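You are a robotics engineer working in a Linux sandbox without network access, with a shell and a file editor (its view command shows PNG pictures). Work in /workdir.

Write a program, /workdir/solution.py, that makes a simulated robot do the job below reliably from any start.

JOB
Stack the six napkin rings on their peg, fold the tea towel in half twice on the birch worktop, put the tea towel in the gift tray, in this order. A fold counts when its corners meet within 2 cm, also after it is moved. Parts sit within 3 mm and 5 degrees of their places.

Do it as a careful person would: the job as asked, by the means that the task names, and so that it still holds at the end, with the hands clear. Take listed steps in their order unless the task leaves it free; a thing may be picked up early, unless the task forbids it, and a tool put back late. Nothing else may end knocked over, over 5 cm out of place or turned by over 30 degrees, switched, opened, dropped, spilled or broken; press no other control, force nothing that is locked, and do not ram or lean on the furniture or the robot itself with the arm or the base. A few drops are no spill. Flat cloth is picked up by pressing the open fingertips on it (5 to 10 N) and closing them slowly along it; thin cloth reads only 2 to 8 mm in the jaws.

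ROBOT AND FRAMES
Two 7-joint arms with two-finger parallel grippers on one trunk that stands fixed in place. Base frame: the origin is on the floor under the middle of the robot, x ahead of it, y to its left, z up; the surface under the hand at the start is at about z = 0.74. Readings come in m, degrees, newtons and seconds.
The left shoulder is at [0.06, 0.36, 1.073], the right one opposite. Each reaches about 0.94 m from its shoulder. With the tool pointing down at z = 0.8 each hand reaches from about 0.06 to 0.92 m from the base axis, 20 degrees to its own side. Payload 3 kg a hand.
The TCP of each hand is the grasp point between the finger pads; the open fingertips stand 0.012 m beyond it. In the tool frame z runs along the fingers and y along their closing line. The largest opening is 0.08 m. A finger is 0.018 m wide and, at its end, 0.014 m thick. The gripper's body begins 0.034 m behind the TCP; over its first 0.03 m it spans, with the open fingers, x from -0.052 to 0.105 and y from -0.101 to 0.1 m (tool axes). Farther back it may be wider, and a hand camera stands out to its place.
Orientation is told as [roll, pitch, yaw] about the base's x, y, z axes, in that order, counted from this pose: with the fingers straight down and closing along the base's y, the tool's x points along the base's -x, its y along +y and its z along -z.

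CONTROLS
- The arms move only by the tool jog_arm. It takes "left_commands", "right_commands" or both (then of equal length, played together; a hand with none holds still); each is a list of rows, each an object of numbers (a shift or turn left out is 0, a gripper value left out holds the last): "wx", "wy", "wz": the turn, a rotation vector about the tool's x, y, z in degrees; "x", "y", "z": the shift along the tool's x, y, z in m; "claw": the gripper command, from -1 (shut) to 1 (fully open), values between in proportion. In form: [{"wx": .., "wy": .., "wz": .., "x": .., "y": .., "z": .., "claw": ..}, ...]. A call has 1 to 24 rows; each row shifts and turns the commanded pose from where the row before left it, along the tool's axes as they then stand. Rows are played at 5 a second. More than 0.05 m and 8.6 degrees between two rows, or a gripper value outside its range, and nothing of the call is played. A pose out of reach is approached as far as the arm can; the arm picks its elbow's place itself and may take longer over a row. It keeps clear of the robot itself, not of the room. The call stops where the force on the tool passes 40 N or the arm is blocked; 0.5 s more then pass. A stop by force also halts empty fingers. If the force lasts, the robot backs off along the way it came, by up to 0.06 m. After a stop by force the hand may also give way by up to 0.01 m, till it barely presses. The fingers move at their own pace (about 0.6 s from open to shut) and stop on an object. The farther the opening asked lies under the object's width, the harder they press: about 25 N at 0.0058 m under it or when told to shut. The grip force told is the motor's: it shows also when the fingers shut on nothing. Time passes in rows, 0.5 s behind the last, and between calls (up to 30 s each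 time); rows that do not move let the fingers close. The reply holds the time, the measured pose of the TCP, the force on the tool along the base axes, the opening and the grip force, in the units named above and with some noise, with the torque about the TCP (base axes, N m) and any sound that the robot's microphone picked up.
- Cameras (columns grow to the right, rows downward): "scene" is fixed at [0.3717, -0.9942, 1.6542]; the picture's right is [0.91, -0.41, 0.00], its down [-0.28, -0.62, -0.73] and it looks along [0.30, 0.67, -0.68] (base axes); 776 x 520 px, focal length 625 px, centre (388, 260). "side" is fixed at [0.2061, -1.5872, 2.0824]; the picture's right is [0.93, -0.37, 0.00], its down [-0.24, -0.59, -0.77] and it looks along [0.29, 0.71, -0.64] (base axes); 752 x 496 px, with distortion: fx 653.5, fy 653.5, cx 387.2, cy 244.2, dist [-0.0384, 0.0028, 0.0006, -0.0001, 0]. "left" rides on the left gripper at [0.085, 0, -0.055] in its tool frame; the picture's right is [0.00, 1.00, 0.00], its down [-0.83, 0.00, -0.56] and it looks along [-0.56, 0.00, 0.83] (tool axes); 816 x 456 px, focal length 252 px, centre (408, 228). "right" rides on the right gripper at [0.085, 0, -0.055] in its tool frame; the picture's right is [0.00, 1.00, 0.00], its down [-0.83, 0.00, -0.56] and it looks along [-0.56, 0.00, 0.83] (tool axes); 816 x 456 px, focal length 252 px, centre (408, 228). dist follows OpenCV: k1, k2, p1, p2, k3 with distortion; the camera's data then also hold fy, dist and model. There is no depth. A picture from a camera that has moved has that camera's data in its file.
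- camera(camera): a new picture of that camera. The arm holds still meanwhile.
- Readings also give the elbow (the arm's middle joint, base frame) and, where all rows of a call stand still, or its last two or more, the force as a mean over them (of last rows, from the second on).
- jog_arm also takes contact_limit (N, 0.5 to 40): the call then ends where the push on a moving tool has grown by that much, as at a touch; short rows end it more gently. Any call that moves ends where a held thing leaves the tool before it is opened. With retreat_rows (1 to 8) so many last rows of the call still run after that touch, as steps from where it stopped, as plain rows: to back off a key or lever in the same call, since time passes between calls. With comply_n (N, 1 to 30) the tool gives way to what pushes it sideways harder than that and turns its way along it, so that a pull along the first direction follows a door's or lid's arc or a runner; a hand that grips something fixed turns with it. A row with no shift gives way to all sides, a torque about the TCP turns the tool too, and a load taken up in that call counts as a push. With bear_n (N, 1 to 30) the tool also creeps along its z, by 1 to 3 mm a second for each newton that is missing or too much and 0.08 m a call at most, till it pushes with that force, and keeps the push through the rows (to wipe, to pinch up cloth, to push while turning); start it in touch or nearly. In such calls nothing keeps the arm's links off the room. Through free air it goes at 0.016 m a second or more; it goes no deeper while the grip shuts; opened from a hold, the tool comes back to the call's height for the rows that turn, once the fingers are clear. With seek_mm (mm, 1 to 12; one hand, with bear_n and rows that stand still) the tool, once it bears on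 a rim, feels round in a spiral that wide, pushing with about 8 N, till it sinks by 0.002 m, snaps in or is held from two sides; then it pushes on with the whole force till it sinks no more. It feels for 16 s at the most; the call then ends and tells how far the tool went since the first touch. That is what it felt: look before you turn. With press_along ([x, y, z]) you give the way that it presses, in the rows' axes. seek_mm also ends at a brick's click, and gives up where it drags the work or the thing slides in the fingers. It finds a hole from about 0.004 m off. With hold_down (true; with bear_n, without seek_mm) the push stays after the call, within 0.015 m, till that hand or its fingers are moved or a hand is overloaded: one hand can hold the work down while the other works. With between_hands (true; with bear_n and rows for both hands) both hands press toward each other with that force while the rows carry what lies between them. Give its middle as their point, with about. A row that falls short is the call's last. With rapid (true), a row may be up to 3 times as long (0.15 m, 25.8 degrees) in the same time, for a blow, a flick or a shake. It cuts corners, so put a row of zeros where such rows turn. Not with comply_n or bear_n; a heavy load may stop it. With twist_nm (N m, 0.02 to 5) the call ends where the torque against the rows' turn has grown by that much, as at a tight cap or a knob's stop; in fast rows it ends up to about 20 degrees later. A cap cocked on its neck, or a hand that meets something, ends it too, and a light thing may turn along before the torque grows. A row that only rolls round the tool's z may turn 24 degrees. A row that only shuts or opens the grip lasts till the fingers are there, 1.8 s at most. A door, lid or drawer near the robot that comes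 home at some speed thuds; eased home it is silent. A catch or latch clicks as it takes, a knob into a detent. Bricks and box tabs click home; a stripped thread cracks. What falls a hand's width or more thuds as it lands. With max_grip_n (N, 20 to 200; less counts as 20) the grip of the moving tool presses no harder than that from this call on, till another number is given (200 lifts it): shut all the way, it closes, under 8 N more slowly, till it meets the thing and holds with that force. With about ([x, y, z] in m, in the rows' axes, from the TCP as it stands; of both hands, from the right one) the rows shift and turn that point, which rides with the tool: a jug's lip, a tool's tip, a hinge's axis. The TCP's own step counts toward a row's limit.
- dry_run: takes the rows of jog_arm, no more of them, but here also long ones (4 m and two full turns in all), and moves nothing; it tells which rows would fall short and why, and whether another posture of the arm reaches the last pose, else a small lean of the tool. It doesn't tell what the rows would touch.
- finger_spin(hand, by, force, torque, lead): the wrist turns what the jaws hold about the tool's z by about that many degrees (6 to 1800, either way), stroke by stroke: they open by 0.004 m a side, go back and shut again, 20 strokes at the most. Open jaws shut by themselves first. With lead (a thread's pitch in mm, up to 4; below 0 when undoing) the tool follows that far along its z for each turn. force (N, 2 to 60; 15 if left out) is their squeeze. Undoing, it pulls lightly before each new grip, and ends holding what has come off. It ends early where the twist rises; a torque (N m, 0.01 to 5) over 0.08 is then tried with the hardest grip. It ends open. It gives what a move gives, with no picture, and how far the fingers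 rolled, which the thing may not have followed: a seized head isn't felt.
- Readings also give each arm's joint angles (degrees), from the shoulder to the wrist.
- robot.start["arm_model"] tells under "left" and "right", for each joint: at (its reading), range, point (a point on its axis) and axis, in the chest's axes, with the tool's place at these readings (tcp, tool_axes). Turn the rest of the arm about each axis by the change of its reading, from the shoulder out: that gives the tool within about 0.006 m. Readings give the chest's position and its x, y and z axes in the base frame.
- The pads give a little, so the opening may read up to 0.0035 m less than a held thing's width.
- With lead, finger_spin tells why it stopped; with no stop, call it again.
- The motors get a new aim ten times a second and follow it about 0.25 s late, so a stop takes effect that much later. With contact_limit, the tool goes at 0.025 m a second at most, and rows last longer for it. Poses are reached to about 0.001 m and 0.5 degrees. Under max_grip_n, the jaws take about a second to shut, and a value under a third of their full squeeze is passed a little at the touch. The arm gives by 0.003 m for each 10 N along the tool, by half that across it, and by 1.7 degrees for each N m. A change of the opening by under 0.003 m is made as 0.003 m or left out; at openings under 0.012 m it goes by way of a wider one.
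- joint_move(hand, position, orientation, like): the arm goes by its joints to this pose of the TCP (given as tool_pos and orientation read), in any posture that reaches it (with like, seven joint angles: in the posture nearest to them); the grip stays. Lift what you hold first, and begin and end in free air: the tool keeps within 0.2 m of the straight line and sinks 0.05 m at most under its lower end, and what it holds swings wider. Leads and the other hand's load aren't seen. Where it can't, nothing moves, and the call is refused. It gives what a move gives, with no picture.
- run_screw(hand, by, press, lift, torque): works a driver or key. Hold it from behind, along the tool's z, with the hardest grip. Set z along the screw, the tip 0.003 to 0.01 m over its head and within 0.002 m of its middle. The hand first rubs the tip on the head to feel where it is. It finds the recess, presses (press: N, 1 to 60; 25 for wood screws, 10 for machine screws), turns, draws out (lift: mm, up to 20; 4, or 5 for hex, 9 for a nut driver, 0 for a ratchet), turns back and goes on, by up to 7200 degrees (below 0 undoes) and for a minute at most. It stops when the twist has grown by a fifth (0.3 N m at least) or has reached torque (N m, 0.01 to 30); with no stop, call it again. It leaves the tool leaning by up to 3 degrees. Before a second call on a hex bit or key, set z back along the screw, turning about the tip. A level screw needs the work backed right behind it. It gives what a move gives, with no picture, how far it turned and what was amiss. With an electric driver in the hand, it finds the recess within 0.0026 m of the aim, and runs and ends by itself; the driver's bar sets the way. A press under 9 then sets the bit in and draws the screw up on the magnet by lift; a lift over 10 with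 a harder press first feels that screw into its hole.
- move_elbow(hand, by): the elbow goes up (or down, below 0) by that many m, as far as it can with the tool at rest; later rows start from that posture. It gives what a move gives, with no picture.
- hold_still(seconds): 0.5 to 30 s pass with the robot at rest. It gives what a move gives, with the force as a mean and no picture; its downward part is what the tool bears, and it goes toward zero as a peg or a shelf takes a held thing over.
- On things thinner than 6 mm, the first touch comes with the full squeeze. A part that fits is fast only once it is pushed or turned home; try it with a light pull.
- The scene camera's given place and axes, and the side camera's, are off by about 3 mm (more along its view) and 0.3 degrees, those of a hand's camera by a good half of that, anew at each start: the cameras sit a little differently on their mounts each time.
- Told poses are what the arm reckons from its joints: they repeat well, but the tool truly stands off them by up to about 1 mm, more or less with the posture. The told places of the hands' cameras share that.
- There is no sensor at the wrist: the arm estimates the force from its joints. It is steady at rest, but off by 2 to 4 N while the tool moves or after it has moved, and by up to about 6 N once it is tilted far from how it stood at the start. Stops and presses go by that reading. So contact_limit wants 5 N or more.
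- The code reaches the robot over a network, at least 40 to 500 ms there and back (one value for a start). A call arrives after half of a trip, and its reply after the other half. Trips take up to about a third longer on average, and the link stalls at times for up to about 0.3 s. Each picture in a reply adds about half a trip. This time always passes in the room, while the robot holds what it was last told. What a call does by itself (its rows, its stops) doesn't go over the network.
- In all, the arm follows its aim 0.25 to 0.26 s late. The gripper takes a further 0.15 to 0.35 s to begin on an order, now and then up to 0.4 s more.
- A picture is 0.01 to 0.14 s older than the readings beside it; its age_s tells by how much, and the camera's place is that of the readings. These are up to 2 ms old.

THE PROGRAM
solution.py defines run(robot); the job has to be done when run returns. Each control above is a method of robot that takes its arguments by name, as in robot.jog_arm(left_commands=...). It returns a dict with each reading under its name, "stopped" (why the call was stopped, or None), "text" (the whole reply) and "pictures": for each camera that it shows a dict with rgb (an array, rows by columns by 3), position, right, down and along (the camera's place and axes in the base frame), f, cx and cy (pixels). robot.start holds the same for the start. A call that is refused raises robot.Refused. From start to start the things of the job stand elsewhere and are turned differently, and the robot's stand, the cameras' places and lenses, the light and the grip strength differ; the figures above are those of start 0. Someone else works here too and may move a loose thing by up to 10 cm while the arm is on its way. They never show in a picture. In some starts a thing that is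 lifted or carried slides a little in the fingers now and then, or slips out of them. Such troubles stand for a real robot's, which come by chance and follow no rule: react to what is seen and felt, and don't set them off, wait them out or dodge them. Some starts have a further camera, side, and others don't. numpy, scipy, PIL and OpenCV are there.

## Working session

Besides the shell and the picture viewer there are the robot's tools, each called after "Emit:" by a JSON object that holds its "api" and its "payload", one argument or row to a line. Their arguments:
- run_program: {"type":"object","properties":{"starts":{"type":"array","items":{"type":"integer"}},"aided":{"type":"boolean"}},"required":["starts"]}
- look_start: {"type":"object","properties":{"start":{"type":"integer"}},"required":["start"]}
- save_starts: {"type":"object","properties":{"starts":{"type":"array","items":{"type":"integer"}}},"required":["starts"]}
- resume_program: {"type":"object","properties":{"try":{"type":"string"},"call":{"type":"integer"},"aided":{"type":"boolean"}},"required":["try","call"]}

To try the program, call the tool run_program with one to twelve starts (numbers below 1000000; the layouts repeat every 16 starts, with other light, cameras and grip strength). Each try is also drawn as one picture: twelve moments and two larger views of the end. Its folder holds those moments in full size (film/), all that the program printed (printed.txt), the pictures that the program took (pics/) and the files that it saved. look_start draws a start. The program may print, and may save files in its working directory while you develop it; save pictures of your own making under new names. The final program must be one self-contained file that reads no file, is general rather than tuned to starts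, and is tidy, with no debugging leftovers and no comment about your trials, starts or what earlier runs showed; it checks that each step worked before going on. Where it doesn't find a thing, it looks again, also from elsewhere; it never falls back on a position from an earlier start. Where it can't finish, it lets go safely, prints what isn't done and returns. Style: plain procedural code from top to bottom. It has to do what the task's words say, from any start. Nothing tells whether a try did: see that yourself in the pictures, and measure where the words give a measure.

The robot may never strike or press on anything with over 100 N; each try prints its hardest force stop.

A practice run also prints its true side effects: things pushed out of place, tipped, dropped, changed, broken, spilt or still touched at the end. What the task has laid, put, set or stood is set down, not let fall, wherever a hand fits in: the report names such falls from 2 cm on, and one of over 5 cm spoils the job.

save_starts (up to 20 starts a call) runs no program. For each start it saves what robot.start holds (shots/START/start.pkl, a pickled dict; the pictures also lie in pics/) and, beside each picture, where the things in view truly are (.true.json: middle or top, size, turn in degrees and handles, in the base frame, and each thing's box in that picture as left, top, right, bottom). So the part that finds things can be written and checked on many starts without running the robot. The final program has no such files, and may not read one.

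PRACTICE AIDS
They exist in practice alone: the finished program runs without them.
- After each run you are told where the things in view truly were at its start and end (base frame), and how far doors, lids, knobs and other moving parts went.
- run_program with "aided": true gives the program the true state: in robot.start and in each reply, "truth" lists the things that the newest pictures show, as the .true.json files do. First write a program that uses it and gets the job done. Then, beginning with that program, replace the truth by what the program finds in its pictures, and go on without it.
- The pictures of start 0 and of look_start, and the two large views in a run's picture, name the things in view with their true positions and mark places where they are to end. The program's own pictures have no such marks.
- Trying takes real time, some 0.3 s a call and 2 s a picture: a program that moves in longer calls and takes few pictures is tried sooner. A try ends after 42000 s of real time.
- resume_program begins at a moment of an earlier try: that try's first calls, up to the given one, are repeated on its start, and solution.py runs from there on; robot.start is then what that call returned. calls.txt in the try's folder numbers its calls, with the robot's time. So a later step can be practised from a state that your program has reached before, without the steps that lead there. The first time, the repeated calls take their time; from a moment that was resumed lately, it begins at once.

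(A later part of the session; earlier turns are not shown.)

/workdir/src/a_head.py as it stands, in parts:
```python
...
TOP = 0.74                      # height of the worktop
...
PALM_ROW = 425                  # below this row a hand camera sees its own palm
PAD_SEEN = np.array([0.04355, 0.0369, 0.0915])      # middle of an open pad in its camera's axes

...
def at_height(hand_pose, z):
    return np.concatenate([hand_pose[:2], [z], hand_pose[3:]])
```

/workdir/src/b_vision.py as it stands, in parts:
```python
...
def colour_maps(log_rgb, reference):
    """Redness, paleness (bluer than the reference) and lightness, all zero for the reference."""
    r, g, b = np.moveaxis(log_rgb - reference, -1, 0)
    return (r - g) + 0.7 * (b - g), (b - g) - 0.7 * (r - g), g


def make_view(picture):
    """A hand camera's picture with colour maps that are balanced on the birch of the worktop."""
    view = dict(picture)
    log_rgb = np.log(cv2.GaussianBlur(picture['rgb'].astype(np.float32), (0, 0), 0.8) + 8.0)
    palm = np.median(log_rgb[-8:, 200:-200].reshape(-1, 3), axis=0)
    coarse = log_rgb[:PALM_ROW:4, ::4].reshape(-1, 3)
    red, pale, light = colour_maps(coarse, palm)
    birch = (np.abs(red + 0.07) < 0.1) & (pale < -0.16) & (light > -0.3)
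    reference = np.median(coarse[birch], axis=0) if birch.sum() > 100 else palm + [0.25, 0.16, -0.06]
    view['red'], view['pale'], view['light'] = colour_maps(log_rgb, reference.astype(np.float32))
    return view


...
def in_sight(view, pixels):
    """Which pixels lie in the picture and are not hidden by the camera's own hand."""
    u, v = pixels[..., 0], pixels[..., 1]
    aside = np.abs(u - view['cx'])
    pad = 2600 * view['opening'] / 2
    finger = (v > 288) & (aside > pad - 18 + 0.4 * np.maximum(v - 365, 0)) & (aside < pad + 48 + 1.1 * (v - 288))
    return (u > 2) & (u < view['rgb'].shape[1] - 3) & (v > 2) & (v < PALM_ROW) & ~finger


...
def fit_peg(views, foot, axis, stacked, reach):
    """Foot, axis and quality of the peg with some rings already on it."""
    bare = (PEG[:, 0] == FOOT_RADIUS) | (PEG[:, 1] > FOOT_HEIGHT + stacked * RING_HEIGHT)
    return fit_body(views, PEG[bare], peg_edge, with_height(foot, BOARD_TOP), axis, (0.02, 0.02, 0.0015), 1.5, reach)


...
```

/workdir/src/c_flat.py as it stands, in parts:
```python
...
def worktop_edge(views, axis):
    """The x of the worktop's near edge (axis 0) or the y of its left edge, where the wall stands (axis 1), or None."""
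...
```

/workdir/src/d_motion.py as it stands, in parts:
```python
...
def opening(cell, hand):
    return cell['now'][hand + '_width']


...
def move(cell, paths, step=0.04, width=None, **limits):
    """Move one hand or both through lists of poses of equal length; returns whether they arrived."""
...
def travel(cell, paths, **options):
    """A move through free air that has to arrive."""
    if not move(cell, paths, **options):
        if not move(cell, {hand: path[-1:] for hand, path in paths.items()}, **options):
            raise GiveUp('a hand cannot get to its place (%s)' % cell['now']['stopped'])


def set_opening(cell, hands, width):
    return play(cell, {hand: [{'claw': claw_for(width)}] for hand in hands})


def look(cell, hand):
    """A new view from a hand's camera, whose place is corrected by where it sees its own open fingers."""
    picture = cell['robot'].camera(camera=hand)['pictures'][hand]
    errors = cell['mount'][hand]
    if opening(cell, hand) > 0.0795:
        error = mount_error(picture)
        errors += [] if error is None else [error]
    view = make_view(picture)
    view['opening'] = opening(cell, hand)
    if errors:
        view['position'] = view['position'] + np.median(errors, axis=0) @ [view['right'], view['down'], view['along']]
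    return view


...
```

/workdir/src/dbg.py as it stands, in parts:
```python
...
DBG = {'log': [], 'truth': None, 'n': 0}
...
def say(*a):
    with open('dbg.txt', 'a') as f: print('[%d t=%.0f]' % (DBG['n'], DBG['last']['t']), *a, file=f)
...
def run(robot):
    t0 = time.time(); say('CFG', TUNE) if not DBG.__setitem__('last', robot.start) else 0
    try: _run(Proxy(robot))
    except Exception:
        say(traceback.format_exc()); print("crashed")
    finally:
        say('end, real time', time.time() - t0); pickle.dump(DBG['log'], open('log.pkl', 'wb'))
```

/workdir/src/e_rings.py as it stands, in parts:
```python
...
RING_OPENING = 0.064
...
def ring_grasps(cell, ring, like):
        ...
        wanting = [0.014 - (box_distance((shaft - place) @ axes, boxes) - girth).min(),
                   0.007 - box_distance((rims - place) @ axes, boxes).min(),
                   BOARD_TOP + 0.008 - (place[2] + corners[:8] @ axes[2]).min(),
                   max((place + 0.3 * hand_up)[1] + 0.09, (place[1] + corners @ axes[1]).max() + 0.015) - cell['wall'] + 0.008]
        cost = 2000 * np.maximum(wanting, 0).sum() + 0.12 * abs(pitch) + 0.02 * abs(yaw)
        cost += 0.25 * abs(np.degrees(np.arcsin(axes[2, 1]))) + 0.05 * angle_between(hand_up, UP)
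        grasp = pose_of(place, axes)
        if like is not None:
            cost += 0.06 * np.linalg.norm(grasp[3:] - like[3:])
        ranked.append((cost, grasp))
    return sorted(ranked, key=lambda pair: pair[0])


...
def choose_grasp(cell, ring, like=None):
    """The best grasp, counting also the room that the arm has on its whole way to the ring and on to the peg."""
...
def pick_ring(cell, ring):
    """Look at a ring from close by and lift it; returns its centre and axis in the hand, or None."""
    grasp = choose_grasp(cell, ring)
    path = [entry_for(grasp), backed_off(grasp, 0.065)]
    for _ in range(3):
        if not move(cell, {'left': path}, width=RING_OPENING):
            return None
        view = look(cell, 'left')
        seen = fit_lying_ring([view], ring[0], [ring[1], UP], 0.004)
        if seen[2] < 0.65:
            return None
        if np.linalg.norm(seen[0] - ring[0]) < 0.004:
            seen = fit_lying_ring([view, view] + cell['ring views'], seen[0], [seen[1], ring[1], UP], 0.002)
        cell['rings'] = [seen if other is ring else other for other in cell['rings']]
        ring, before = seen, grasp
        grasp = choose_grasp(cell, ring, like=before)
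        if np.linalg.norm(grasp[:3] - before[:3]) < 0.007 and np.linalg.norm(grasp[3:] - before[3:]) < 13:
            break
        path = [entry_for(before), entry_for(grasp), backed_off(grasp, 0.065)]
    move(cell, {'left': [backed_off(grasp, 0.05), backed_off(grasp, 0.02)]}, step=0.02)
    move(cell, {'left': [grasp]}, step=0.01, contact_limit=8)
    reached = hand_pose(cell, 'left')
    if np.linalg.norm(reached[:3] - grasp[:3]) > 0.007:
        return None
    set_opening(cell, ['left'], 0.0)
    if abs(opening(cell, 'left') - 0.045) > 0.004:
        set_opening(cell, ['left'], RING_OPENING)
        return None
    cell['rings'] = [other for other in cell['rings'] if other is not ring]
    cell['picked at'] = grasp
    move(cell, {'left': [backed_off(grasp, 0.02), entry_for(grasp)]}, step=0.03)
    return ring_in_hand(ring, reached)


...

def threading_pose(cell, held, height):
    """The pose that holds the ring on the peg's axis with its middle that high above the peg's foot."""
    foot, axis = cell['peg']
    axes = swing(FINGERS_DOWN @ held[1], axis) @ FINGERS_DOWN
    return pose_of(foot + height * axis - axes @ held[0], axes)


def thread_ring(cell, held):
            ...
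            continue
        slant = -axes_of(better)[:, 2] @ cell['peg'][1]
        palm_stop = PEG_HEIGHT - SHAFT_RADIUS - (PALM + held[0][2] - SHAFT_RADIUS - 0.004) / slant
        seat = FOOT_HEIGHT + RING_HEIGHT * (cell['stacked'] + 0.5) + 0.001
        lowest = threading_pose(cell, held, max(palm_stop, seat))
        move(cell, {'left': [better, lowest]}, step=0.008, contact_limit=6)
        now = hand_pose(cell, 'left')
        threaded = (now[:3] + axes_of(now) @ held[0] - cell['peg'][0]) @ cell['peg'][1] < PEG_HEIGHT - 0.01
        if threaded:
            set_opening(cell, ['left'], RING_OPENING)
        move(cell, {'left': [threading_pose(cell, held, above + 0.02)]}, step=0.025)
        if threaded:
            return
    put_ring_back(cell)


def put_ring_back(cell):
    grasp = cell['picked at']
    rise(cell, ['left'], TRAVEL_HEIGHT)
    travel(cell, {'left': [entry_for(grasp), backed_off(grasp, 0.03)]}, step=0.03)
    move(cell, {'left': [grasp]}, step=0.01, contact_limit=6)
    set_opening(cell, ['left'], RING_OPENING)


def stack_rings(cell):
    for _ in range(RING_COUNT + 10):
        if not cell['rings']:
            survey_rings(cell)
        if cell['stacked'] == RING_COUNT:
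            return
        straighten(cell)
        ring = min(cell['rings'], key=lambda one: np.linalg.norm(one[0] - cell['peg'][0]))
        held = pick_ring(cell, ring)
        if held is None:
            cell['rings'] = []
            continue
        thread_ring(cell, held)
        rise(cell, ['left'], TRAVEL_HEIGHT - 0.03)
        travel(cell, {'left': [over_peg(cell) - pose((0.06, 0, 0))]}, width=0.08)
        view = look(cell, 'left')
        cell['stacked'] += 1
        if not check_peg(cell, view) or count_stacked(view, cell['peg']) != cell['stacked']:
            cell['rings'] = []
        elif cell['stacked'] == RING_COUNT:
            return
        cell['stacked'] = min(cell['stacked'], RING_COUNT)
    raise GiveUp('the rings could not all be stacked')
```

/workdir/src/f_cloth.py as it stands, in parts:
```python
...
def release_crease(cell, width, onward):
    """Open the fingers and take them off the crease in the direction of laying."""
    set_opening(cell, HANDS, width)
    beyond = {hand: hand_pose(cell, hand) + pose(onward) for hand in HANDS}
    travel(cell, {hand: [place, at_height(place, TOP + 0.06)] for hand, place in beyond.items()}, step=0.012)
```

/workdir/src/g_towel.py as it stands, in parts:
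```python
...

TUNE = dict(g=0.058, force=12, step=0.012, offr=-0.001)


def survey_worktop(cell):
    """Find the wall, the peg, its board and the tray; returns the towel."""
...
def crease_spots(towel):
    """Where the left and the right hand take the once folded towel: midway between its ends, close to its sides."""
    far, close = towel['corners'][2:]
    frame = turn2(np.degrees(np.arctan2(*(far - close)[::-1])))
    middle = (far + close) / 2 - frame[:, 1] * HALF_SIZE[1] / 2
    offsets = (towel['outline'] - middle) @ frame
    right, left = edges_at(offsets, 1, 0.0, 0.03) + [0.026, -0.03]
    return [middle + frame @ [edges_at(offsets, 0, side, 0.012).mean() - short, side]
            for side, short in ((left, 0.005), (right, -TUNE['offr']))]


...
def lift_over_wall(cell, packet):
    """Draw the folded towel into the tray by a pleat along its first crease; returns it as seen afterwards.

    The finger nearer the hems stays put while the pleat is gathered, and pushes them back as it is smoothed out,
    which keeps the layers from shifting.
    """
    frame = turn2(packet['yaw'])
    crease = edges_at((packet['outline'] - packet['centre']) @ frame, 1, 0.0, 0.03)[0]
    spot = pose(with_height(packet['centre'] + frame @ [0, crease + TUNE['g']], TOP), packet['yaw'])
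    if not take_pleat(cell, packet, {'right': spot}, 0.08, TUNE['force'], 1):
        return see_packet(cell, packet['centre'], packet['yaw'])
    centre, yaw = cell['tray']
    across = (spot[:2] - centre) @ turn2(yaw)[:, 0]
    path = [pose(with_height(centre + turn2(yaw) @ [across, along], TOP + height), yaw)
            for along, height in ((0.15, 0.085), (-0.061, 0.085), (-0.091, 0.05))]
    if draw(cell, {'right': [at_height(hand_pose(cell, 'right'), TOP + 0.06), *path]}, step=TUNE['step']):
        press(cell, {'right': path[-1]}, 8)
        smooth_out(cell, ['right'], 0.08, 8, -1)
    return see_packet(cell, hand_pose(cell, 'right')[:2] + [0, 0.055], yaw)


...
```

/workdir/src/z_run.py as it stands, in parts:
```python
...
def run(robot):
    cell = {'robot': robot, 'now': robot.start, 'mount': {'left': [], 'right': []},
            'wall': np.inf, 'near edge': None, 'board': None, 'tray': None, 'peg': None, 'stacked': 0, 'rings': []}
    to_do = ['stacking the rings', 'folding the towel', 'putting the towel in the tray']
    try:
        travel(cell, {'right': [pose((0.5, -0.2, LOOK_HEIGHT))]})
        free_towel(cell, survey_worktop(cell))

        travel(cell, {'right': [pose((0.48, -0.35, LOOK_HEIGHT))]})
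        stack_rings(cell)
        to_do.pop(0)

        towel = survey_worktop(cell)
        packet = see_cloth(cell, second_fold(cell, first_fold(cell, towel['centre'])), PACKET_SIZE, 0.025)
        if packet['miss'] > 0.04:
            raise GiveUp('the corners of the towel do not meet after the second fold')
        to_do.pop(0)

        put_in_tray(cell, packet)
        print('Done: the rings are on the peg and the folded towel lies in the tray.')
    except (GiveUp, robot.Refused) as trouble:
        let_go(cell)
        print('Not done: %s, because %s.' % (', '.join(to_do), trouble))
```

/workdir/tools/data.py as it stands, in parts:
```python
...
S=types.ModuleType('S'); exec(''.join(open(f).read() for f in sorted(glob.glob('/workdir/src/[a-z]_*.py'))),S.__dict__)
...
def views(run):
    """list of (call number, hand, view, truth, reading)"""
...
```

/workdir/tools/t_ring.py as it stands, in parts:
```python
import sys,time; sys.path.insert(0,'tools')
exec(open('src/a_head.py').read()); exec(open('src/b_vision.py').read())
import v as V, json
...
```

View /workdir/view/a.png

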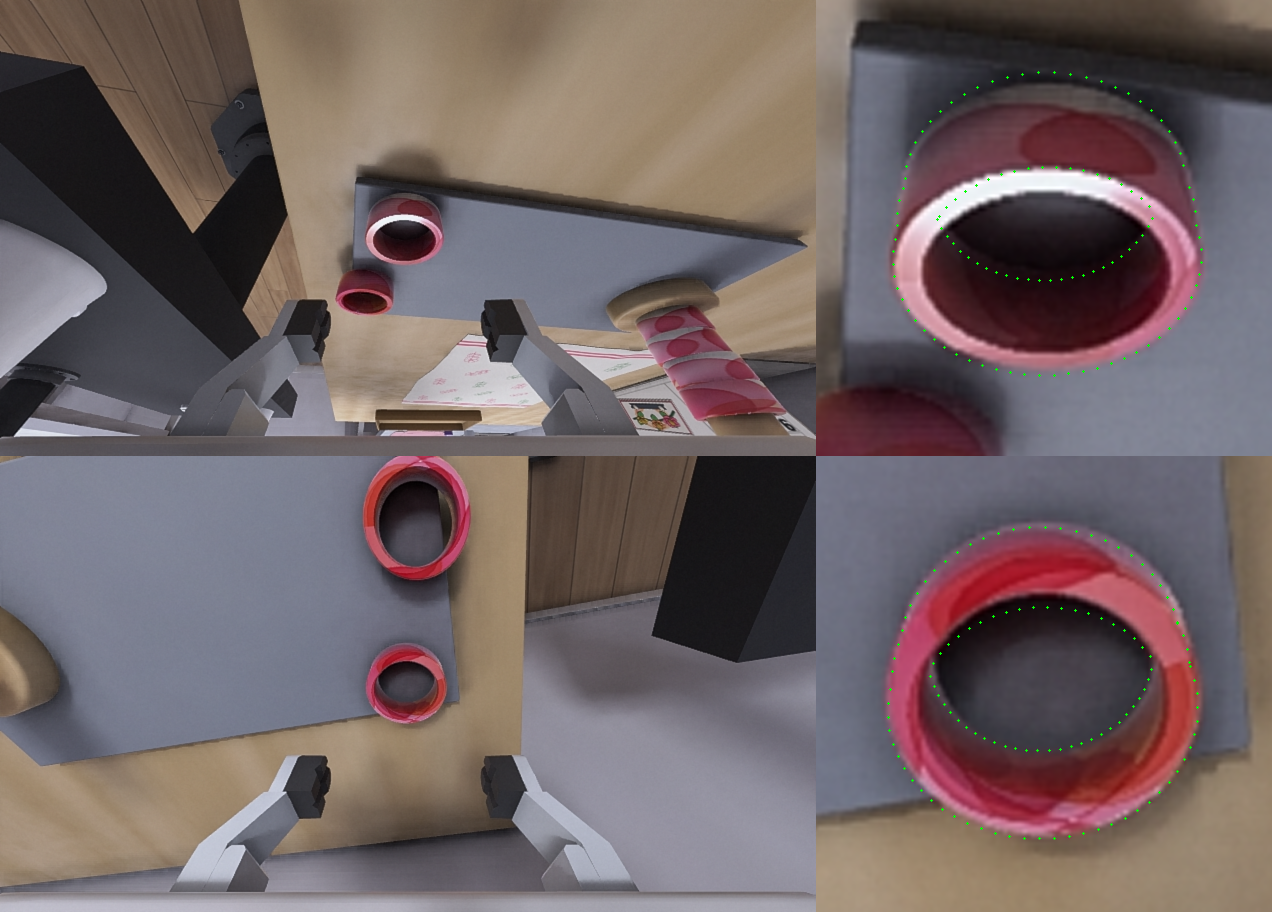

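```bash
cd /workdir && cp -r src old/src_052 && python3 - <<'EOF'
import re
def sub(f,a,b):
    s=open('src/'+f).read(); assert s.count(a)==1,(f,a,s.count(a)); open('src/'+f,'w').write(s.replace(a,b))
sub('b_vision.py','''def make_view(picture):
    """A hand camera's picture with colour maps that are balanced on the birch of the worktop."""
    view = dict(picture)
    log_rgb = np.log(cv2.GaussianBlur(picture['rgb'].astype(np.float32), (0, 0), 0.8) + 8.0)
    palm = np.median(log_rgb[-8:, 200:-200].reshape(-1, 3), axis=0)
    coarse = log_rgb[:PALM_ROW:4, ::4].reshape(-1, 3)
    red, pale, light = colour_maps(coarse, palm)
    birch = (np.abs(red + 0.07) < 0.1) & (pale < -0.16) & (light > -0.3)
    reference = np.median(coarse[birch], axis=0) if birch.sum() > 100 else palm + [0.25, 0.16, -0.06]
''','''def make_view(picture, jaw_opening):
    """A hand camera's picture with colour maps that are balanced on the birch, which is told by the grey of the fingers."""
    view = dict(picture, opening=jaw_opening)
    log_rgb = np.log(cv2.GaussianBlur(picture['rgb'].astype(np.float32), (0, 0), 0.8) + 8.0)
    v, u = np.mgrid[385:420, :log_rgb.shape[1]]
    finger = np.abs(np.abs(u - view['cx']) - PAD_PIXELS * jaw_opening - 0.75 * (v - 300)) < 12
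    grey = np.median(log_rgb[v[finger], u[finger]], axis=0)
    coarse = log_rgb[:PALM_ROW:4, ::4].reshape(-1, 3)
    red, pale, light = colour_maps(coarse, grey)
    birch = (np.abs(red + 0.06) < 0.1) & (pale < -0.19) & (light > -0.18)
    reference = np.median(coarse[birch], axis=0) if birch.sum() > 100 else grey + [0.33, 0.2, -0.05]
''')
sub('b_vision.py',"pad = 2600 * view['opening'] / 2","pad = PAD_PIXELS * view['opening']")
sub('a_head.py',"PAD_SEEN = np.array","PAD_PIXELS = 1300               # how far from the picture's middle a pad is seen, per metre of opening\nPAD_SEEN = np.array")
sub('d_motion.py',"""    view = make_view(picture)
    view['opening'] = opening(cell, hand)
""","""    view = make_view(picture, opening(cell, hand))
""")
sub('e_rings.py',"""        if seen[2] < 0.65:
            return None
        if np.linalg.norm(seen[0] - ring[0]) < 0.004:
""","""        unmoved = np.linalg.norm(seen[0] - ring[0]) < 0.004
        if seen[2] < (0.4 if unmoved else 0.65):
            return None
        if unmoved:
""")
sub('e_rings.py',"""            cost += 0.06 * np.linalg.norm(grasp[3:] - like[3:])
""","""            cost += 0.06 * np.linalg.norm(grasp[3:] - like[3:])
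        cost += 3 * sum(np.linalg.norm(place - other[:3]) < 0.015 and abs(grasp[3] - other[3]) < 35 for other in cell['missed'])
""")
sub('e_rings.py',"""    grasp = choose_grasp(cell, ring)
    path =""","""    grasp = cell['grasp'] = choose_grasp(cell, ring)
    path =""")
sub('e_rings.py',"        grasp = choose_grasp(cell, ring, like=before)\n","        grasp = cell['grasp'] = choose_grasp(cell, ring, like=before)\n")
sub('e_rings.py',"    cell['picked at'] = grasp\n","")
sub('e_rings.py',"grasp = cell['picked at']","grasp = cell['grasp']")
sub('e_rings.py',"""        if held is None:
            cell['rings'] = []
""","""        if held is None:
            cell['missed'].append(cell['grasp'])
            cell['rings'] = []
""")
sub('z_run.py',"'stacked': 0, 'rings': []}","'stacked': 0, 'rings': [], 'missed': []}")
sub('e_rings.py',"""        if threaded:
            set_opening(cell, ['left'], RING_OPENING)
""","""        threaded = threaded and peg_in_place(cell)
        if threaded:
            set_opening(cell, ['left'], RING_OPENING)
""")
sub('e_rings.py',"""def threading_pose(""","""def peg_in_place(cell):
    foot, _, quality = fit_peg([look(cell, 'left')], *cell['peg'], cell['stacked'], 0.002)
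    return quality > 0.0 and np.linalg.norm(foot - cell['peg'][0]) < 0.05


def threading_pose(""")
sub('f_cloth.py',"""    travel(cell, {hand: [place, at_height(place, TOP + 0.06)] for hand, place in beyond.items()}, step=0.012)
""","""    move(cell, {hand: [place, at_height(place, TOP + 0.06)] for hand, place in beyond.items()}, step=0.012)
""")
sub('g_towel.py',"TUNE = dict(g=0.058, force=12, step=0.012, offr=-0.001)\n\n\n","")
sub('g_towel.py',"(right, -TUNE['offr'])","(right, -0.001)")
sub('g_towel.py',"TUNE['g']","0.058")
sub('g_towel.py',"TUNE['force']","12")
sub('g_towel.py',"TUNE['step']","0.012")
sub('dbg.py',"t0 = time.time(); say('CFG', TUNE) if not DBG.__setitem__('last', robot.start) else 0","t0 = time.time(); DBG['last'] = robot.start")
EOF
head -5 src/g_towel.py; ./build.sh dbg
cat > /tmp/e.py <<'EOF'
exec(open('tools/data.py').read())
for run in sorted(glob.glob('runs/052_*')):
    run=run.split('/')[1]; vs=views(run)
    ring=[v[2] for v in vs if v[1]=='left' and abs(v[4]['left_orientation'][1]-8)<1 and abs(v[4]['left_tool_pos'][0]-.38)<.01][:1]
    i=[k for k,v in enumerate(vs) if v[2] is ring[0]][0]
    print(run,S.worktop_edge([vs[i][2],vs[i+1][2]],0),S.worktop_edge([vs[0][2],vs[2][2]],1))
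EOF
python3 /tmp/e.py
```

```text
# ---------------------------------------------------------------- freeing the towel

def survey_worktop(cell):
    """Find the wall, the peg, its board and the tray; returns the towel."""
    views = look_down(cell, np.array([0.5, 0.14]))
1457 solution.py
052_start1440 0.35 0.59
052_start1441 0.25 0.54
052_start1443 0.35 0.59
052_start1444 0.30000000000000004 0.635
052_start1445 0.25 0.59
052_start1446 0.25 0.6900000000000001
052_start1447 0.30000000000000004 0.54
052_start1448 0.25 0.6900000000000001
052_start1451 0.35 0.54
052_start1453 0.35 0.595
052_start1454 0.35 0.54
052_start1455 0.30000000000000004 0.54
```

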